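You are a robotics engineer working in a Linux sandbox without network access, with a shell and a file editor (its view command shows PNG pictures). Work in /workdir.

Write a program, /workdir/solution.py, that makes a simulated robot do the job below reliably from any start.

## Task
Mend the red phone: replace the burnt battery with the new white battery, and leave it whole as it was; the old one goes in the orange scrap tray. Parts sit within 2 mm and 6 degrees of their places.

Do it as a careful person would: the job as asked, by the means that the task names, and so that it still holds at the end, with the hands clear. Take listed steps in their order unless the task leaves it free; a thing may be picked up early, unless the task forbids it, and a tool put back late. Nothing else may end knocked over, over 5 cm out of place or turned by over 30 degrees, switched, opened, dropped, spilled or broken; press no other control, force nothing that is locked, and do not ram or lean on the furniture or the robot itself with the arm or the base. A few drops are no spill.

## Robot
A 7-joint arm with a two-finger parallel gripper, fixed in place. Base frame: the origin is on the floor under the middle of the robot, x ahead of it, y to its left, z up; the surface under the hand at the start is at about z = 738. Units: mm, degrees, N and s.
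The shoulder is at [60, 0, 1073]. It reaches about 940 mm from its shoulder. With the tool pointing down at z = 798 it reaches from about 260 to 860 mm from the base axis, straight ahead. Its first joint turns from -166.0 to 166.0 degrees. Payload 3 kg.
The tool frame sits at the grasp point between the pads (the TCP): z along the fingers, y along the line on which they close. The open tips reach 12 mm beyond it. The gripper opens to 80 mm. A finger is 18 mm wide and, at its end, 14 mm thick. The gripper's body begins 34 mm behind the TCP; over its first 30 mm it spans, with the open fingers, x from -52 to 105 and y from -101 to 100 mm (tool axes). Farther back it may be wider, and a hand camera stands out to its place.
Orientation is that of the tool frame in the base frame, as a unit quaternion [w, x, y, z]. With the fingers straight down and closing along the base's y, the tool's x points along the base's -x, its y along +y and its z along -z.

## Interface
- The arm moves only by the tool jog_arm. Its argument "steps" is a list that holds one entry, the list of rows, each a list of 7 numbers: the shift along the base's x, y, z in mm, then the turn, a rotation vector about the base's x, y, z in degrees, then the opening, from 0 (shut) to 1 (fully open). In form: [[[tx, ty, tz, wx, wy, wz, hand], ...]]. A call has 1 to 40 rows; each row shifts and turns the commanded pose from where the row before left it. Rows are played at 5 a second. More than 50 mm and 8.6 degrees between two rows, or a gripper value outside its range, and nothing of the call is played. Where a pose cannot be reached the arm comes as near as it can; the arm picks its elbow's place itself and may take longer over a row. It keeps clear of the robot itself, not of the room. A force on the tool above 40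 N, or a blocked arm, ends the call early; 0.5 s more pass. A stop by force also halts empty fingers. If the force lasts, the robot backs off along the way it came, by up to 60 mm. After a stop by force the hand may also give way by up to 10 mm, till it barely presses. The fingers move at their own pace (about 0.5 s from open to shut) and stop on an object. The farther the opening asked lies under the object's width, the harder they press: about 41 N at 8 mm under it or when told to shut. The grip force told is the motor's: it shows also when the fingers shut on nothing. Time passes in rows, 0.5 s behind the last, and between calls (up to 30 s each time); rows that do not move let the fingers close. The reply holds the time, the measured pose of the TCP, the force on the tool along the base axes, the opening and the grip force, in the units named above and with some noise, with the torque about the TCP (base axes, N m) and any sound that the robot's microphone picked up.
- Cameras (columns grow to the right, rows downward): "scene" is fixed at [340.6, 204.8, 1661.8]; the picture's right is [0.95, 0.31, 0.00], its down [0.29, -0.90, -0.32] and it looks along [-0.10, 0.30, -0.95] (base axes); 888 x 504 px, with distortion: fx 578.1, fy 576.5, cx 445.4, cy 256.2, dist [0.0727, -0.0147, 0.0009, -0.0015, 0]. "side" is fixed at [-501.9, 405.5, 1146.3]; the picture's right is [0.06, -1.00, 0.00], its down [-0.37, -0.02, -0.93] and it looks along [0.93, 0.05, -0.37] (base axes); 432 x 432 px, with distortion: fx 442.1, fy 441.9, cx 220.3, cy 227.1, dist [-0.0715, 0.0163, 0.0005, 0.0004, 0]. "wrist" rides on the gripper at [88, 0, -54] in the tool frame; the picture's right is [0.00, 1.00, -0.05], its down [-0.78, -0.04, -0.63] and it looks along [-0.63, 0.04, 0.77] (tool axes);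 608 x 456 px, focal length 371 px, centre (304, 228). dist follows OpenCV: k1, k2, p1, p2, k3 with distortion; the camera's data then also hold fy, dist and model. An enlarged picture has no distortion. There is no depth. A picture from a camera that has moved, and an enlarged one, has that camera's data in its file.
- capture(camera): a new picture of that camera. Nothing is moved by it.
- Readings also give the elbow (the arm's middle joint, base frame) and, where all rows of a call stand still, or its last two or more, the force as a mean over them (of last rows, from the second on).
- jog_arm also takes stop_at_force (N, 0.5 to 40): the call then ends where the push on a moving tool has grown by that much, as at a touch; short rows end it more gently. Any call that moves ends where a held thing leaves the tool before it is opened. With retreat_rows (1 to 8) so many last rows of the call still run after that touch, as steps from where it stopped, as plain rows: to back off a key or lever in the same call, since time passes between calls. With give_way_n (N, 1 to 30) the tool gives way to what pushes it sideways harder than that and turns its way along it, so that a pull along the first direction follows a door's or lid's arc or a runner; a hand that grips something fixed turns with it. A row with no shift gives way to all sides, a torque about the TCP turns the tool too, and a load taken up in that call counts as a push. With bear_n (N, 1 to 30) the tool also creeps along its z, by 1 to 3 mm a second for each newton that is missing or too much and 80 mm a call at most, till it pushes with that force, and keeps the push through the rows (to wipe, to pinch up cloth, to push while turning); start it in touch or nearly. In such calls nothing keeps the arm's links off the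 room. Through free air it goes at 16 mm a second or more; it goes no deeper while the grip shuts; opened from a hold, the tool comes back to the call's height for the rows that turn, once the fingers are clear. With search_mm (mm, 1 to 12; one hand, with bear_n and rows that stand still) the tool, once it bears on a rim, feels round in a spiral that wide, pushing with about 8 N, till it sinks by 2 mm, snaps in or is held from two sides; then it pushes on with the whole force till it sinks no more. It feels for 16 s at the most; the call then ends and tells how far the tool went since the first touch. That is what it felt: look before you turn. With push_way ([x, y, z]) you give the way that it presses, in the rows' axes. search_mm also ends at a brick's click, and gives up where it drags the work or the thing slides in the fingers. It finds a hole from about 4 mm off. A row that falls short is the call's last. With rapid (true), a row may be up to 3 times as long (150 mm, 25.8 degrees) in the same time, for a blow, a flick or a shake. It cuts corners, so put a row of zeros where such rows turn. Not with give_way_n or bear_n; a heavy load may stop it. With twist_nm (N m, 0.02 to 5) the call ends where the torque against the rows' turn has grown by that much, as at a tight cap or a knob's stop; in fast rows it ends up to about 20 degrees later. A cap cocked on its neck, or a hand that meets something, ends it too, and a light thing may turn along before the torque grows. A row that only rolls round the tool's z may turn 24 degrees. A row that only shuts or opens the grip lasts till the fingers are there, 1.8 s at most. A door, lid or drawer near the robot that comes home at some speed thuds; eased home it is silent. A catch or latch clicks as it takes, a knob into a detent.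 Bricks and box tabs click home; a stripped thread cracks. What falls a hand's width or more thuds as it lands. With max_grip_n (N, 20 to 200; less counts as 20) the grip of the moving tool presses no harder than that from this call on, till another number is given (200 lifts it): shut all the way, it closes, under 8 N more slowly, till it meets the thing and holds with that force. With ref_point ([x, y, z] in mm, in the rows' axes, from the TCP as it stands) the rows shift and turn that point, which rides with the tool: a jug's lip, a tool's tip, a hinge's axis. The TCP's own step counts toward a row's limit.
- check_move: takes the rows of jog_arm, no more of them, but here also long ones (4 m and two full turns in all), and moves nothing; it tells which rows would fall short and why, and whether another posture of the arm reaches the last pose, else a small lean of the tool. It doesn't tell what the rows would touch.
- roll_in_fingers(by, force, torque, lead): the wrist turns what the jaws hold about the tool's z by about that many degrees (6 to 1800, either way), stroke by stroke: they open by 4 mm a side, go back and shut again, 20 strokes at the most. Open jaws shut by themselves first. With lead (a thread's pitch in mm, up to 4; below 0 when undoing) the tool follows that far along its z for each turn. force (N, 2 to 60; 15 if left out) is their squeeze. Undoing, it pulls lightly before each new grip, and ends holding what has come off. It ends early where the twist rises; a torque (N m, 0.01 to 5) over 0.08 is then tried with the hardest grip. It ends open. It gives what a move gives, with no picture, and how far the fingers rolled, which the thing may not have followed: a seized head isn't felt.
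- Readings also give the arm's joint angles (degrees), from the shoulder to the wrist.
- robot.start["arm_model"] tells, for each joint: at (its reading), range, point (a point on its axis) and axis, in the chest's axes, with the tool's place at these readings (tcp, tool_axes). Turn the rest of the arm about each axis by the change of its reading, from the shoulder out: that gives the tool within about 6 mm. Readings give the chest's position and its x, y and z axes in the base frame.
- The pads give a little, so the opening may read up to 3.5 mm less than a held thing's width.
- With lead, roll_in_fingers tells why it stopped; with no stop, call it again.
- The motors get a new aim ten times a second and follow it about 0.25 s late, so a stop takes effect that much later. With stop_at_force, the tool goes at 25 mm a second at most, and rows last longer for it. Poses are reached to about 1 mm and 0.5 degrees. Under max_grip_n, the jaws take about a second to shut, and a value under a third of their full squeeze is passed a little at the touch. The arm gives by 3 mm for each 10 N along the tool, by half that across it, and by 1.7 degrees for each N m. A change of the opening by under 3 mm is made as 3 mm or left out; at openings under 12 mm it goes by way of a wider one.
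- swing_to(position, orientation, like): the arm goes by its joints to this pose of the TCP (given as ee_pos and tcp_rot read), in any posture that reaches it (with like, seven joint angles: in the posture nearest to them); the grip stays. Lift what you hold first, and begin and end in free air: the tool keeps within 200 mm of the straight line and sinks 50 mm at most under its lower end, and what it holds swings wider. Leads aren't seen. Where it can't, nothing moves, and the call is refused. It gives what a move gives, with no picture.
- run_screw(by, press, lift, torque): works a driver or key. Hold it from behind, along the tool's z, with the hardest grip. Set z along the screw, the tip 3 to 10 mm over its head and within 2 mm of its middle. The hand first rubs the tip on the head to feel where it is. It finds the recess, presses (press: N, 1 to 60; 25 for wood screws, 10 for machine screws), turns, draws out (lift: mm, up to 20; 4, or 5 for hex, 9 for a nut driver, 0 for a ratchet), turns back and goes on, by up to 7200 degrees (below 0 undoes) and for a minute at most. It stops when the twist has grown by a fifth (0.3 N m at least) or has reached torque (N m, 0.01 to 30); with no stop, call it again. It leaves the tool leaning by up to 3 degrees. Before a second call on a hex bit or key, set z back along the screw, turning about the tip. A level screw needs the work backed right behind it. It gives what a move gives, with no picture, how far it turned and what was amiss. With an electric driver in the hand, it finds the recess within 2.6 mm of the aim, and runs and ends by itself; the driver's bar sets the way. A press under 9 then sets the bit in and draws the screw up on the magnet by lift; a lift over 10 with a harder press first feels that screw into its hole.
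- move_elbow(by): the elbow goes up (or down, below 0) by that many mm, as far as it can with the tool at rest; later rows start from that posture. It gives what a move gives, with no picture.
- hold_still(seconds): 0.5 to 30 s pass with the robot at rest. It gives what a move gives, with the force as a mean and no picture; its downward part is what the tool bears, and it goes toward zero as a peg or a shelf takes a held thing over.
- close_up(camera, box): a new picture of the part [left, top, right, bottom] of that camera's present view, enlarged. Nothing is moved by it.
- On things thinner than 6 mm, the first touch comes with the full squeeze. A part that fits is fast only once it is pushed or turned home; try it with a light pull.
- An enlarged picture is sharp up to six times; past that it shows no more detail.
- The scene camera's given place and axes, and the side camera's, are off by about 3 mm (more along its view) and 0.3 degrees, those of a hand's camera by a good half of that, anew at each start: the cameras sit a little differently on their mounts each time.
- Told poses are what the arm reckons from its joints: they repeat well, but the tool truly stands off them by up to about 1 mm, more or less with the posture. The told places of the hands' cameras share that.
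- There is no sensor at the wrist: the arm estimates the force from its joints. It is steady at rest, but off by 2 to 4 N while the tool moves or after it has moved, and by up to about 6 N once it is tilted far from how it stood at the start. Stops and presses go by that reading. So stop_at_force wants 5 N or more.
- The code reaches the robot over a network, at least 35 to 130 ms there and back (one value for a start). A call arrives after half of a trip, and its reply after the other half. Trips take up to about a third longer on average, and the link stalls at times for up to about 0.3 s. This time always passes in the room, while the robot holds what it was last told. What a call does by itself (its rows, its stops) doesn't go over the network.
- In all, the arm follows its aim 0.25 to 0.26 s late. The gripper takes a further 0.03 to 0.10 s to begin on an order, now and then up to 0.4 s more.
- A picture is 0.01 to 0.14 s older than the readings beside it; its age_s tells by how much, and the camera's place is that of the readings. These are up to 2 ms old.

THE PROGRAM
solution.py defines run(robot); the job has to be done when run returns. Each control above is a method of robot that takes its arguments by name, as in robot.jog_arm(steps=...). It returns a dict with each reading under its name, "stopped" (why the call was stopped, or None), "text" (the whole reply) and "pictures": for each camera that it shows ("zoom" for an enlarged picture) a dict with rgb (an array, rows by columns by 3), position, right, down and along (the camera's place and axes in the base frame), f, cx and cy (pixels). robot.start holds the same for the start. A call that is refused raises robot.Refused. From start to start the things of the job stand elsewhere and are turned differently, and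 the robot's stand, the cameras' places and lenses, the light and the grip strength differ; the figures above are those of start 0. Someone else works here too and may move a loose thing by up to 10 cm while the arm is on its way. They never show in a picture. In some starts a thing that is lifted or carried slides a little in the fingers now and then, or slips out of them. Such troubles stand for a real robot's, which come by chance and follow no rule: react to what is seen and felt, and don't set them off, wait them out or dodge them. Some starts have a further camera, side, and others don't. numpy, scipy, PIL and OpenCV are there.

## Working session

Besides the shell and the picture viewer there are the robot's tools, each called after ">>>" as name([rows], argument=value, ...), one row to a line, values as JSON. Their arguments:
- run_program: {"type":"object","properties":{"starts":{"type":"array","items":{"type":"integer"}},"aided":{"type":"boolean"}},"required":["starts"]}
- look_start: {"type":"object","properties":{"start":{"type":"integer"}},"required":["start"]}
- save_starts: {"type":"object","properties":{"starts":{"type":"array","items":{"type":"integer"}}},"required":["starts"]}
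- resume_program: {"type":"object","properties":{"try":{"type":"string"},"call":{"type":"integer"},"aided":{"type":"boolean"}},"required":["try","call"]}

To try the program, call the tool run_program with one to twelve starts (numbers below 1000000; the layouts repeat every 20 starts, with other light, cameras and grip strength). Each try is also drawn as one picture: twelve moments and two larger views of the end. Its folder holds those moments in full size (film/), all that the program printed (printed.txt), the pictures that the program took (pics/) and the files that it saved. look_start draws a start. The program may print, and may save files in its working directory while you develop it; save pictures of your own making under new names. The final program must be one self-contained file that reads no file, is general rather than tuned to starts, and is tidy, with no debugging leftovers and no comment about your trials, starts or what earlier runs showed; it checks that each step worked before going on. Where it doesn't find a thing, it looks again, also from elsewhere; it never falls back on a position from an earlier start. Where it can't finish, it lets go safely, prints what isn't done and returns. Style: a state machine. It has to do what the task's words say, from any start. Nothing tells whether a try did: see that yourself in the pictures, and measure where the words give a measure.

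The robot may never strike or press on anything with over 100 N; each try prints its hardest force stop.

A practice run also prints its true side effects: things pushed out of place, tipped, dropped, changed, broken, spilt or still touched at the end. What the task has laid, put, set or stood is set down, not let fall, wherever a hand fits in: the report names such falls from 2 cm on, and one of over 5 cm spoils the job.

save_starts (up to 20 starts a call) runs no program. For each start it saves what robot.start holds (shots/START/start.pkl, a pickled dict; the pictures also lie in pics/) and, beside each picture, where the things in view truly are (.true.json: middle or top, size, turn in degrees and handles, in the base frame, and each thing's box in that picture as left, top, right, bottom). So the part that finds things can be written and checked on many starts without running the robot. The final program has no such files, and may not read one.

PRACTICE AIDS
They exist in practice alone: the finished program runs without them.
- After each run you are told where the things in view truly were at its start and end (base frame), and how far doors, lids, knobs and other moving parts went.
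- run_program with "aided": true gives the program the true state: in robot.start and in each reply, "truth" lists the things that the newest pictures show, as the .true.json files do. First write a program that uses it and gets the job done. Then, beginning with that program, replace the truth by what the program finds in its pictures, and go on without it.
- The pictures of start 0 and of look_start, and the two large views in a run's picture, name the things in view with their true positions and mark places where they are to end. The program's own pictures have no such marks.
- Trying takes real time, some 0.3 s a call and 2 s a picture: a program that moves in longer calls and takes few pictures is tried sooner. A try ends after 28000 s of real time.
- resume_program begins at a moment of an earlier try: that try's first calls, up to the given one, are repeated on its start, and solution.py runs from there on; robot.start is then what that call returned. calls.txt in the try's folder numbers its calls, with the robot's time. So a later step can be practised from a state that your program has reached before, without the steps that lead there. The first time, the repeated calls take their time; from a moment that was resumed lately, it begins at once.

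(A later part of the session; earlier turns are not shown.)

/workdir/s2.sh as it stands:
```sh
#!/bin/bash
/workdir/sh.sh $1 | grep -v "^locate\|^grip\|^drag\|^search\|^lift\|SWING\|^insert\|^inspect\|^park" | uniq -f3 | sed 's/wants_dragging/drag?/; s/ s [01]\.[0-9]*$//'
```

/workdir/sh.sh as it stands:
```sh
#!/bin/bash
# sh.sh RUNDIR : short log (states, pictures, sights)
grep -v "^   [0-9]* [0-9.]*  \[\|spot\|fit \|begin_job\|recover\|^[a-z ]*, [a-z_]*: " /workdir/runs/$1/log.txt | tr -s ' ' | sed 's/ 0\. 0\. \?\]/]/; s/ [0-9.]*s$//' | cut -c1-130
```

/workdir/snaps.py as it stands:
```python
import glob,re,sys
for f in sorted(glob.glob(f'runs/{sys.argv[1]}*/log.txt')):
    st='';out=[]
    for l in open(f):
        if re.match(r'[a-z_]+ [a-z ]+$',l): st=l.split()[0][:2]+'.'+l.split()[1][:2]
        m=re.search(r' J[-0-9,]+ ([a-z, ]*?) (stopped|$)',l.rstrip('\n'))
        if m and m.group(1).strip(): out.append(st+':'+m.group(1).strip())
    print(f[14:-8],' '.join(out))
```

```bash
cd /workdir && ./s2.sh 054_start141 | cut -c1-150 | head -40
```

```text
 3 PIC 0 T[35.8 3.3 2.9][8.2] tilt 8 
 sight battery 0.96 [34.8 3.2 -1.7][ 8.3 -7.1 -1.5]
 drag? False [34.8 3.2 -1.7][-171.7 7.1 0. ] open 48.8 slant 0.0 depth 6.8 cost 39
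 16 PIC 3 T[35.8 3.3 18.9][8.2] tilt 7 
 check_hold [ 0.1 -0.1 4. ][179.6 0.3 -0.8] True
scrap burnt battery
TROUBLE stopped in row 4: the held thing left the tool
KEPT 18
 23 PIC 4 T[95. 15.5 2.9][7.2] tilt 10 
 25 PIC 5 T[93.7 17. 2.9][5.2] tilt 10 
 sight battery 0.96 [92. 16.5 -3.3][ 4.9 -9. -1.3]
 drag? False [92. 16.5 -3.3][-175.1 9. 0. ] open 48.8 slant 0.0 depth 7.0 cost 41
 35 PIC 7 T[92.9 16.4 19.9][5.2] tilt 10 
 check_hold [0. 0.1 4.2][-179.9 0. -0.7] True
scrap burnt battery
 38 PIC 8 T[198.4 16.6 18.9][44.2] tilt 1 
 check_hold [-0.3 -0.1 4.2][-179.8 -0.1 -1. ] True
 lay burnt battery 0.3
check_tray burnt battery
 47 PIC 9 T[184.9 -6.7 -26.1][45.2] tilt 0 
RESUMED JOB DONE
```

```bash
cd /workdir && sed -i 's/^DROPS=.*/DROPS=0.0/' src/z_debug.py && cat src/*.py > solution.py && python3 -m py_compile solution.py && cat tr.sh
```

```text
#!/bin/bash
for d in /workdir/runs/$1_start*; do echo -n "${d##*start}: "; grep -h "^[a-z ]*, [a-z_]*: \|^[A-Za-z ]*: \|^drag\|Traceback" $d/log.txt | sed 's/stopped in row [0-9]*: //; s/orange ribbon //; s/black inner cover/inner/; s/red back //; s/ battery//; s/the held thing left the tool/SLIP/; s/(the readings.*//' | uniq -c | sed 's/^ *1 //; s/^ *//' | tr '\n' ';' | cut -c1-400; echo; done
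```

>>> run_program(starts=[172,173,174,175,176,177,178,179,180,181,182,183], aided=true)

```text
start 172: the program ran to its end; ended at 612 s after 379 calls; force stops 0; side effects: none; picture: runs/055_start172/film.png
truly, at the start (base frame, mm): white battery middle [386.0, 460.0, 746.0], turned 109.0 degrees; red back cover middle [490.0, 305.0, 762.0], turned -85.0 degrees; scrap top [447.0, 108.0, 737.0], turned -64.0 degrees; green parts mat middle [441.0, 471.0, 739.0], turned -82.0 degrees; camera module middle [417.0, 703.0, 748.0], turned -81.0 degrees; red buzzer motor middle [346.0, 708.0, 747.0], turned -81.0 degrees; gold aerial block middle [494.0, 690.0, 747.0], turned -81.0 degrees; orange scrap tray middle [447.0, 108.0, 748.0], turned -64.0 degrees
truly, at the end (base frame, mm): white battery middle [490.0, 303.0, 760.0], turned -85.0 degrees; red back cover middle [490.0, 305.0, 762.0], turned -85.0 degrees; burnt battery middle [448.0, 109.0, 740.0], turned -109.0 degrees; scrap top [447.0, 108.0, 737.0], turned -64.0 degrees; green parts mat middle [441.0, 471.0, 739.0], turned -82.0 degrees; orange scrap tray middle [447.0, 108.0, 748.0], turned -64.0 degrees; leaflet middle [788.0, 335.0, 858.0], turned -100.0 degrees
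left 0

start 173: the program ran to its end; ended at 553 s after 324 calls; force stops 0; side effects: none; picture: runs/055_start173/film.png
truly, at the start (base frame, mm): white battery middle [144.0, 590.0, 754.0], turned 120.0 degrees; red back cover middle [348.0, 558.0, 771.0], turned -41.0 degrees; scrap top [417.0, 401.0, 745.0], turned -56.0 degrees; orange scrap tray middle [417.0, 401.0, 756.0], turned -56.0 degrees; green parts mat middle [178.0, 649.0, 747.0], turned -32.0 degrees
truly, at the end (base frame, mm): white battery middle [351.0, 556.0, 770.0], turned -41.0 degrees; red back cover middle [348.0, 558.0, 771.0], turned -41.0 degrees; burnt battery middle [418.0, 400.0, 748.0], turned -11.0 degrees; scrap top [417.0, 401.0, 745.0], turned -56.0 degrees; orange scrap tray middle [417.0, 401.0, 756.0], turned -56.0 degrees; green parts mat middle [178.0, 649.0, 747.0], turned -32.0 degrees; leaflet middle [583.0, 761.0, 868.0], turned -43.0 degrees
left 0

start 174: the program ran to its end; ended at 474 s after 281 calls; force stops 1, the hardest at 40 N; side effects: none; picture: runs/055_start174/film.png
truly, at the start (base frame, mm): white battery middle [74.0, 598.0, 754.0], turned -38.0 degrees; red back cover middle [283.0, 528.0, 770.0], turned -45.0 degrees; scrap top [426.0, 403.0, 745.0], turned -44.0 degrees; green parts mat middle [122.0, 640.0, 746.0], turned -43.0 degrees; red buzzer motor middle [-120.0, 764.0, 755.0], turned -57.0 degrees; camera module middle [-53.0, 788.0, 755.0], turned -57.0 degrees
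truly, at the end (base frame, mm): white battery middle [284.0, 526.0, 768.0], turned -45.0 degrees; red back cover middle [283.0, 528.0, 770.0], turned -45.0 degrees; burnt battery middle [428.0, 403.0, 747.0], turned -88.0 degrees; scrap top [426.0, 403.0, 745.0], turned -44.0 degrees; green parts mat middle [122.0, 640.0, 746.0], turned -43.0 degrees; orange scrap tray middle [426.0, 403.0, 755.0], turned -44.0 degrees; leaflet middle [480.0, 736.0, 865.0], turned -46.0 degrees
left 0

start 175: the program ran to its end; ended at 579 s after 339 calls; force stops 0; side effects: none; picture: runs/055_start175/film.png
truly, at the start (base frame, mm): white battery middle [54.0, 667.0, 754.0], turned -49.0 degrees; red back cover middle [291.0, 565.0, 768.0], turned -46.0 degrees; scrap top [452.0, 478.0, 745.0], turned -34.0 degrees
truly, at the end (base frame, mm): white battery middle [293.0, 563.0, 767.0], turned -46.0 degrees; red back cover middle [291.0, 565.0, 768.0], turned -46.0 degrees; burnt battery middle [454.0, 478.0, 747.0], turned -79.0 degrees; scrap top [452.0, 478.0, 745.0], turned -34.0 degrees; orange scrap tray middle [452.0, 478.0, 755.0], turned -34.0 degrees; green parts mat middle [111.0, 703.0, 746.0], turned -59.0 degrees; leaflet middle [536.0, 723.0, 872.0], turned -48.0 degrees
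left 0

start 176: the program ran to its end; ended at 478 s after 278 calls; force stops 0; side effects: none; picture: runs/055_start176/film.png
truly, at the start (base frame, mm): white battery middle [70.0, 533.0, 750.0], turned -11.0 degrees; red back cover middle [238.0, 477.0, 765.0], turned -45.0 degrees; scrap top [281.0, 300.0, 741.0], turned -4.0 degrees; orange scrap tray middle [281.0, 300.0, 753.0], turned -4.0 degrees; green parts mat middle [108.0, 590.0, 742.0], turned -32.0 degrees; leaflet middle [437.0, 701.0, 868.0], turned -56.0 degrees
truly, at the end (base frame, mm): white battery middle [240.0, 475.0, 763.0], turned -45.0 degrees; red back cover middle [238.0, 477.0, 765.0], turned -45.0 degrees; burnt battery middle [281.0, 304.0, 743.0], turned -48.0 degrees; scrap top [281.0, 300.0, 741.0], turned -4.0 degrees; orange scrap tray middle [281.0, 300.0, 753.0], turned -4.0 degrees; green parts mat middle [108.0, 590.0, 742.0], turned -32.0 degrees; leaflet middle [437.0, 701.0, 868.0], turned -56.0 degrees
left 0

start 177: the program ran to its end; ended at 486 s after 276 calls; force stops 0; side effects: none; picture: runs/055_start177/film.png
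truly, at the start (base frame, mm): white battery middle [43.0, 597.0, 750.0], turned 164.0 degrees; red back cover middle [264.0, 503.0, 765.0], turned -46.0 degrees; scrap top [376.0, 357.0, 741.0], turned -56.0 degrees; orange scrap tray middle [376.0, 357.0, 751.0], turned -56.0 degrees; leaflet middle [483.0, 663.0, 865.0], turned -48.0 degrees
truly, at the end (base frame, mm): white battery middle [266.0, 501.0, 764.0], turned -46.0 degrees; red back cover middle [264.0, 503.0, 765.0], turned -46.0 degrees; burnt battery middle [377.0, 356.0, 743.0], turned -11.0 degrees; scrap top [376.0, 357.0, 741.0], turned -56.0 degrees; orange scrap tray middle [376.0, 357.0, 751.0], turned -56.0 degrees; green parts mat middle [85.0, 636.0, 742.0], turned -48.0 degrees; leaflet middle [483.0, 663.0, 865.0], turned -48.0 degrees
left 0

start 178: the program ran to its end; ended at 468 s after 278 calls; force stops 0; side effects: none; picture: runs/055_start178/film.png
truly, at the start (base frame, mm): white battery middle [218.0, 646.0, 752.0], turned 110.0 degrees; red back cover middle [397.0, 521.0, 768.0], turned -49.0 degrees; scrap top [543.0, 388.0, 743.0], turned -51.0 degrees; green parts mat middle [257.0, 699.0, 744.0], turned -39.0 degrees; orange scrap tray middle [543.0, 388.0, 753.0], turned -51.0 degrees; red buzzer motor middle [47.0, 745.0, 752.0], turned -40.0 degrees
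truly, at the end (base frame, mm): white battery middle [399.0, 519.0, 767.0], turned -49.0 degrees; red back cover middle [397.0, 521.0, 768.0], turned -49.0 degrees; burnt battery middle [543.0, 387.0, 745.0], turned -5.0 degrees; scrap top [543.0, 388.0, 743.0], turned -51.0 degrees; orange scrap tray middle [543.0, 388.0, 753.0], turned -51.0 degrees; green parts mat middle [257.0, 699.0, 744.0], turned -39.0 degrees; leaflet middle [652.0, 679.0, 868.0], turned -41.0 degrees
left 0

start 179: the program ran to its end; ended at 523 s after 322 calls; force stops 0; side effects: none; picture: runs/055_start179/film.png
truly, at the start (base frame, mm): white battery middle [67.0, 584.0, 758.0], turned -13.0 degrees; red back cover middle [234.0, 539.0, 774.0], turned -38.0 degrees; scrap top [361.0, 415.0, 749.0], turned -41.0 degrees; orange scrap tray middle [361.0, 415.0, 759.0], turned -41.0 degrees; leaflet middle [439.0, 722.0, 871.0], turned -38.0 degrees; green parts mat middle [87.0, 647.0, 750.0], turned -19.0 degrees
truly, at the end (base frame, mm): white battery middle [237.0, 537.0, 773.0], turned -38.0 degrees; red back cover middle [234.0, 539.0, 774.0], turned -38.0 degrees; burnt battery middle [369.0, 425.0, 751.0], turned 2.0 degrees; scrap top [361.0, 415.0, 749.0], turned -41.0 degrees; green parts mat middle [87.0, 647.0, 750.0], turned -19.0 degrees; orange scrap tray middle [361.0, 415.0, 759.0], turned -41.0 degrees; leaflet middle [439.0, 722.0, 871.0], turned -38.0 degrees
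left 0

start 180: the program ran to its end; ended at 511 s after 282 calls; force stops 0; side effects: none; picture: runs/055_start180/film.png
truly, at the start (base frame, mm): white battery middle [88.0, 589.0, 751.0], turned 123.0 degrees; red back cover middle [272.0, 558.0, 766.0], turned -39.0 degrees; scrap top [388.0, 396.0, 742.0], turned -40.0 degrees; green parts mat middle [130.0, 639.0, 743.0], turned -40.0 degrees; red buzzer motor middle [-62.0, 711.0, 752.0], turned -21.0 degrees
truly, at the end (base frame, mm): white battery middle [274.0, 556.0, 765.0], turned -39.0 degrees; red back cover middle [272.0, 558.0, 766.0], turned -39.0 degrees; burnt battery middle [389.0, 396.0, 744.0], turned 5.0 degrees; scrap top [388.0, 396.0, 742.0], turned -40.0 degrees; green parts mat middle [130.0, 639.0, 743.0], turned -40.0 degrees; orange scrap tray middle [388.0, 396.0, 752.0], turned -40.0 degrees; leaflet middle [472.0, 769.0, 867.0], turned -29.0 degrees
left 0

start 181: the program ran to its end; ended at 518 s after 307 calls; force stops 0; side effects: none; picture: runs/055_start181/film.png
truly, at the start (base frame, mm): white battery middle [55.0, 666.0, 752.0], turned -36.0 degrees; red back cover middle [245.0, 630.0, 767.0], turned -38.0 degrees; scrap top [389.0, 516.0, 742.0], turned -39.0 degrees; green parts mat middle [78.0, 724.0, 744.0], turned -26.0 degrees
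truly, at the end (base frame, mm): white battery middle [247.0, 629.0, 766.0], turned -38.0 degrees; red back cover middle [245.0, 630.0, 767.0], turned -39.0 degrees; burnt battery middle [389.0, 519.0, 745.0], turned -83.0 degrees; scrap top [389.0, 516.0, 743.0], turned -39.0 degrees; green parts mat middle [78.0, 724.0, 744.0], turned -26.0 degrees; orange scrap tray middle [389.0, 516.0, 754.0], turned -39.0 degrees; leaflet middle [463.0, 856.0, 863.0], turned -42.0 degrees
left 0

start 182: the program ran to its end; ended at 477 s after 278 calls; force stops 0; side effects: none; picture: runs/055_start182/film.png
truly, at the start (base frame, mm): white battery middle [527.0, 360.0, 758.0], turned 69.0 degrees; red back cover middle [608.0, 164.0, 774.0], turned -90.0 degrees; scrap top [494.0, 36.0, 749.0], turned -87.0 degrees
truly, at the end (base frame, mm): white battery middle [608.0, 161.0, 772.0], turned -90.0 degrees; red back cover middle [608.0, 164.0, 774.0], turned -90.0 degrees; burnt battery middle [497.0, 34.0, 751.0], turned -134.0 degrees; scrap top [494.0, 36.0, 749.0], turned -87.0 degrees; orange scrap tray middle [494.0, 36.0, 760.0], turned -87.0 degrees; green parts mat middle [592.0, 349.0, 751.0], turned -100.0 degrees; leaflet middle [874.0, 141.0, 871.0], turned -87.0 degrees
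left 0

start 183: the program ran to its end; ended at 457 s after 267 calls; force stops 0; side effects: none; picture: runs/055_start183/film.png
truly, at the start (base frame, mm): white battery middle [130.0, 670.0, 758.0], turned -59.0 degrees; red back cover middle [327.0, 518.0, 774.0], turned -51.0 degrees; scrap top [458.0, 383.0, 749.0], turned -51.0 degrees; red buzzer motor middle [-8.0, 781.0, 759.0], turned -51.0 degrees; green parts mat middle [183.0, 698.0, 750.0], turned -60.0 degrees; camera module middle [55.0, 812.0, 760.0], turned -51.0 degrees
truly, at the end (base frame, mm): white battery middle [329.0, 516.0, 773.0], turned -51.0 degrees; red back cover middle [327.0, 518.0, 774.0], turned -51.0 degrees; burnt battery middle [459.0, 384.0, 752.0], turned -96.0 degrees; scrap top [458.0, 383.0, 749.0], turned -51.0 degrees; orange scrap tray middle [458.0, 383.0, 760.0], turned -51.0 degrees; green parts mat middle [183.0, 698.0, 750.0], turned -60.0 degrees; leaflet middle [551.0, 671.0, 872.0], turned -53.0 degrees
left 0
```

```bash
cd /workdir; ./tr.sh 055; python3 snaps.py 055; grep -n -B14 -A8 "TROUBLE" runs/055_start174/log.txt | cut -c1-170 | head -70
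```

```text
172: link, press: it stands 0.8 mm proud;link, grip: a finger landed on something;link: it sits badly in the fingers;link, press: it stands 0.9 mm proud;

173: link: it sits badly in the fingers;link, insert: SLIP;

174: burnt, grip: the force on the tool passed its limit at 40 N ;

175: white, insert: SLIP;link: it sits badly in the fingers;

176: 
177: 
178: 
179: burnt, scrap: SLIP;link, press: it stands 0.7 mm proud;

180: 
181: 
182: 
183: 
172 li.re:pop li.bl:pop li.or:pop pr.or:snap pr.bl:snap pr.re:snap
173 li.re:pop li.bl:pop li.or:pop pr.or:snap pr.bl:snap pr.re:snap
174 li.re:pop li.bl:pop li.or:pop pr.or:snap pr.bl:snap pr.re:snap
175 li.re:pop li.bl:pop li.or:pop pr.or:snap pr.bl:snap pr.re:snap
176 li.re:pop li.bl:pop li.or:pop pr.or:snap pr.bl:snap pr.re:snap
177 li.re:pop li.bl:pop li.or:pop pr.or:snap pr.bl:snap pr.re:snap
178 li.re:pop li.bl:pop li.or:pop pr.or:snap pr.bl:snap pr.re:snap
179 li.re:pop li.bl:pop li.or:pop pr.or:snap li.or:pop pr.or:snap pr.bl:snap pr.re:snap
180 li.re:pop li.bl:pop li.or:pop pr.or:snap pr.bl:snap pr.re:snap
181 li.re:pop li.bl:pop li.or:pop pr.or:snap pr.bl:snap pr.re:snap
182 li.re:pop li.bl:pop li.or:pop pr.or:snap pr.bl:snap pr.re:snap
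183 li.re:pop li.bl:pop li.or:pop pr.or:snap pr.bl:snap pr.re:snap
141-   99 PIC 19 T[ 2.9  0.6 -4.2][-0.5  0.   0. ] tilt 0 
142-   spot_tray [186.9  12.3  -4.7][1.6 0.  0. ] s 0.98 lost False T[189.7  11.7  -6.2][0.5 0.  0. ] tilt 0 0.2s
143-locate burnt battery
144-   100 180.7  [ 2.9  0.1 35.2][179.9   0.4  -0.4] F [-0.4 -1.   0.8] w 80.1 0.0 J30,26,-51   
145-   101 PIC 20 T[ 2.9  0.6 -4.2][-0.5  0.   0. ] tilt 0 
146-feel_seat burnt battery
147-   102 182.3  [ 2.9  0.1 35.3][179.8   0.4  -0.4] F [-0.2 -1.1  0.7] w 0.0 24.5 J30,26,-51   
148-   103 186.9  [ 3.  -0.5 -4.2][179.8   0.4  -0.4] F [-0.3 -0.4  0.2] w 0.0 24.3 J35,23,-49  stopped in row 20: touch; the commanded pose now l 
149-   104 188.1  [ 2.9 -0.6 -4.3][179.8   0.4  -0.3] F [-0.7 -2.   4.7] w 0.0 24.6 J35,23,-49   
150-   105 189.2  [ 2.7 -0.3 -0.6][179.8   0.4  -0.4] F [-0.5 -1.6  0.1] w 0.0 24.5 J35,23,-49   
151-grip burnt battery
152-   106 190.8  [ 2.7 -0.3 -0.6][179.8   0.4  -0.4] F [-0.4 -1.4  0. ] w 48.4 0.0 J35,23,-49   
153-   107 193.7  [ 3.4 -0.7 -8.4][179.9   0.4  -0.4] F [-0.8 -1.8  0.8] w 48.4 0.0 J36,23,-49   
154-   108 194.5  [ 3.4 -0.1 -8.3][179.8   0.4  -0.4] F [-0.8 -1.5  1.5] w 40.0 4.6 J36,23,-49  stopped in row 1: the force on the tool passed its 
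155:TROUBLE stopped in row 1: the force on the tool passed its limit at 40 N (the readings are from after the stop)
156-burnt battery, grip: stopped in row 1: the force on the tool passed its limit at 40 N (the readings are from after the stop)
157-recover burnt battery
158-   109 195.9  [ 2.7  0.  12.2][179.8   0.4  -0.4] F [-0.2 -1.2 -1.1] w 39.6 18.1 J33,24,-50   
159-begin_job burnt battery
160-   110 197.2  [ 2.6 -0.3 32.4][179.9   0.4  -0.4] F [-1.  -1.2 -1.2] w 39.6 17.7 J30,26,-51   
161-   111 200.8  [ -7.2 -49.2 286.7][94.4 17.8 -1.4] F [ 0.4 -0.9 -0.9] w 79.4 0.0 J9,24,20   
162-   112 PIC 21 T[ 2.9  0.6 -4.2][-0.5  0.   0. ] tilt 0 
163-   spot_tray [187.2  12.8  -4.7][1.4 0.  0. ] s 0.98 lost False T[189.7  11.7  -6.2][0.5 0.  0. ] tilt 0 0.2s
```

```bash
cd /workdir && ls && wc -l src/*.py
```

```text
Q2.pkl
__pycache__
dev.py
drops.py
e1.py
ed.py
ends.py
lg.sh
lib0.py
mont.py
panda.py
pics
res.sh
route.py
runs
s2.sh
sh.sh
shots
snaps.py
solution.py
solution_045_ok.py
src
src_v1
src_v2
src_v3
src_v4
start0
t.py
t2.py
tr.sh
tt.py
  167 src/a_geom.py
  225 src/b_arm.py
   61 src/c_view.py
   69 src/d_fit.py
  201 src/e_things.py
  201 src/f_eyes.py
  603 src/g_job.py
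  105 src/z_debug.py
 1632 total
```

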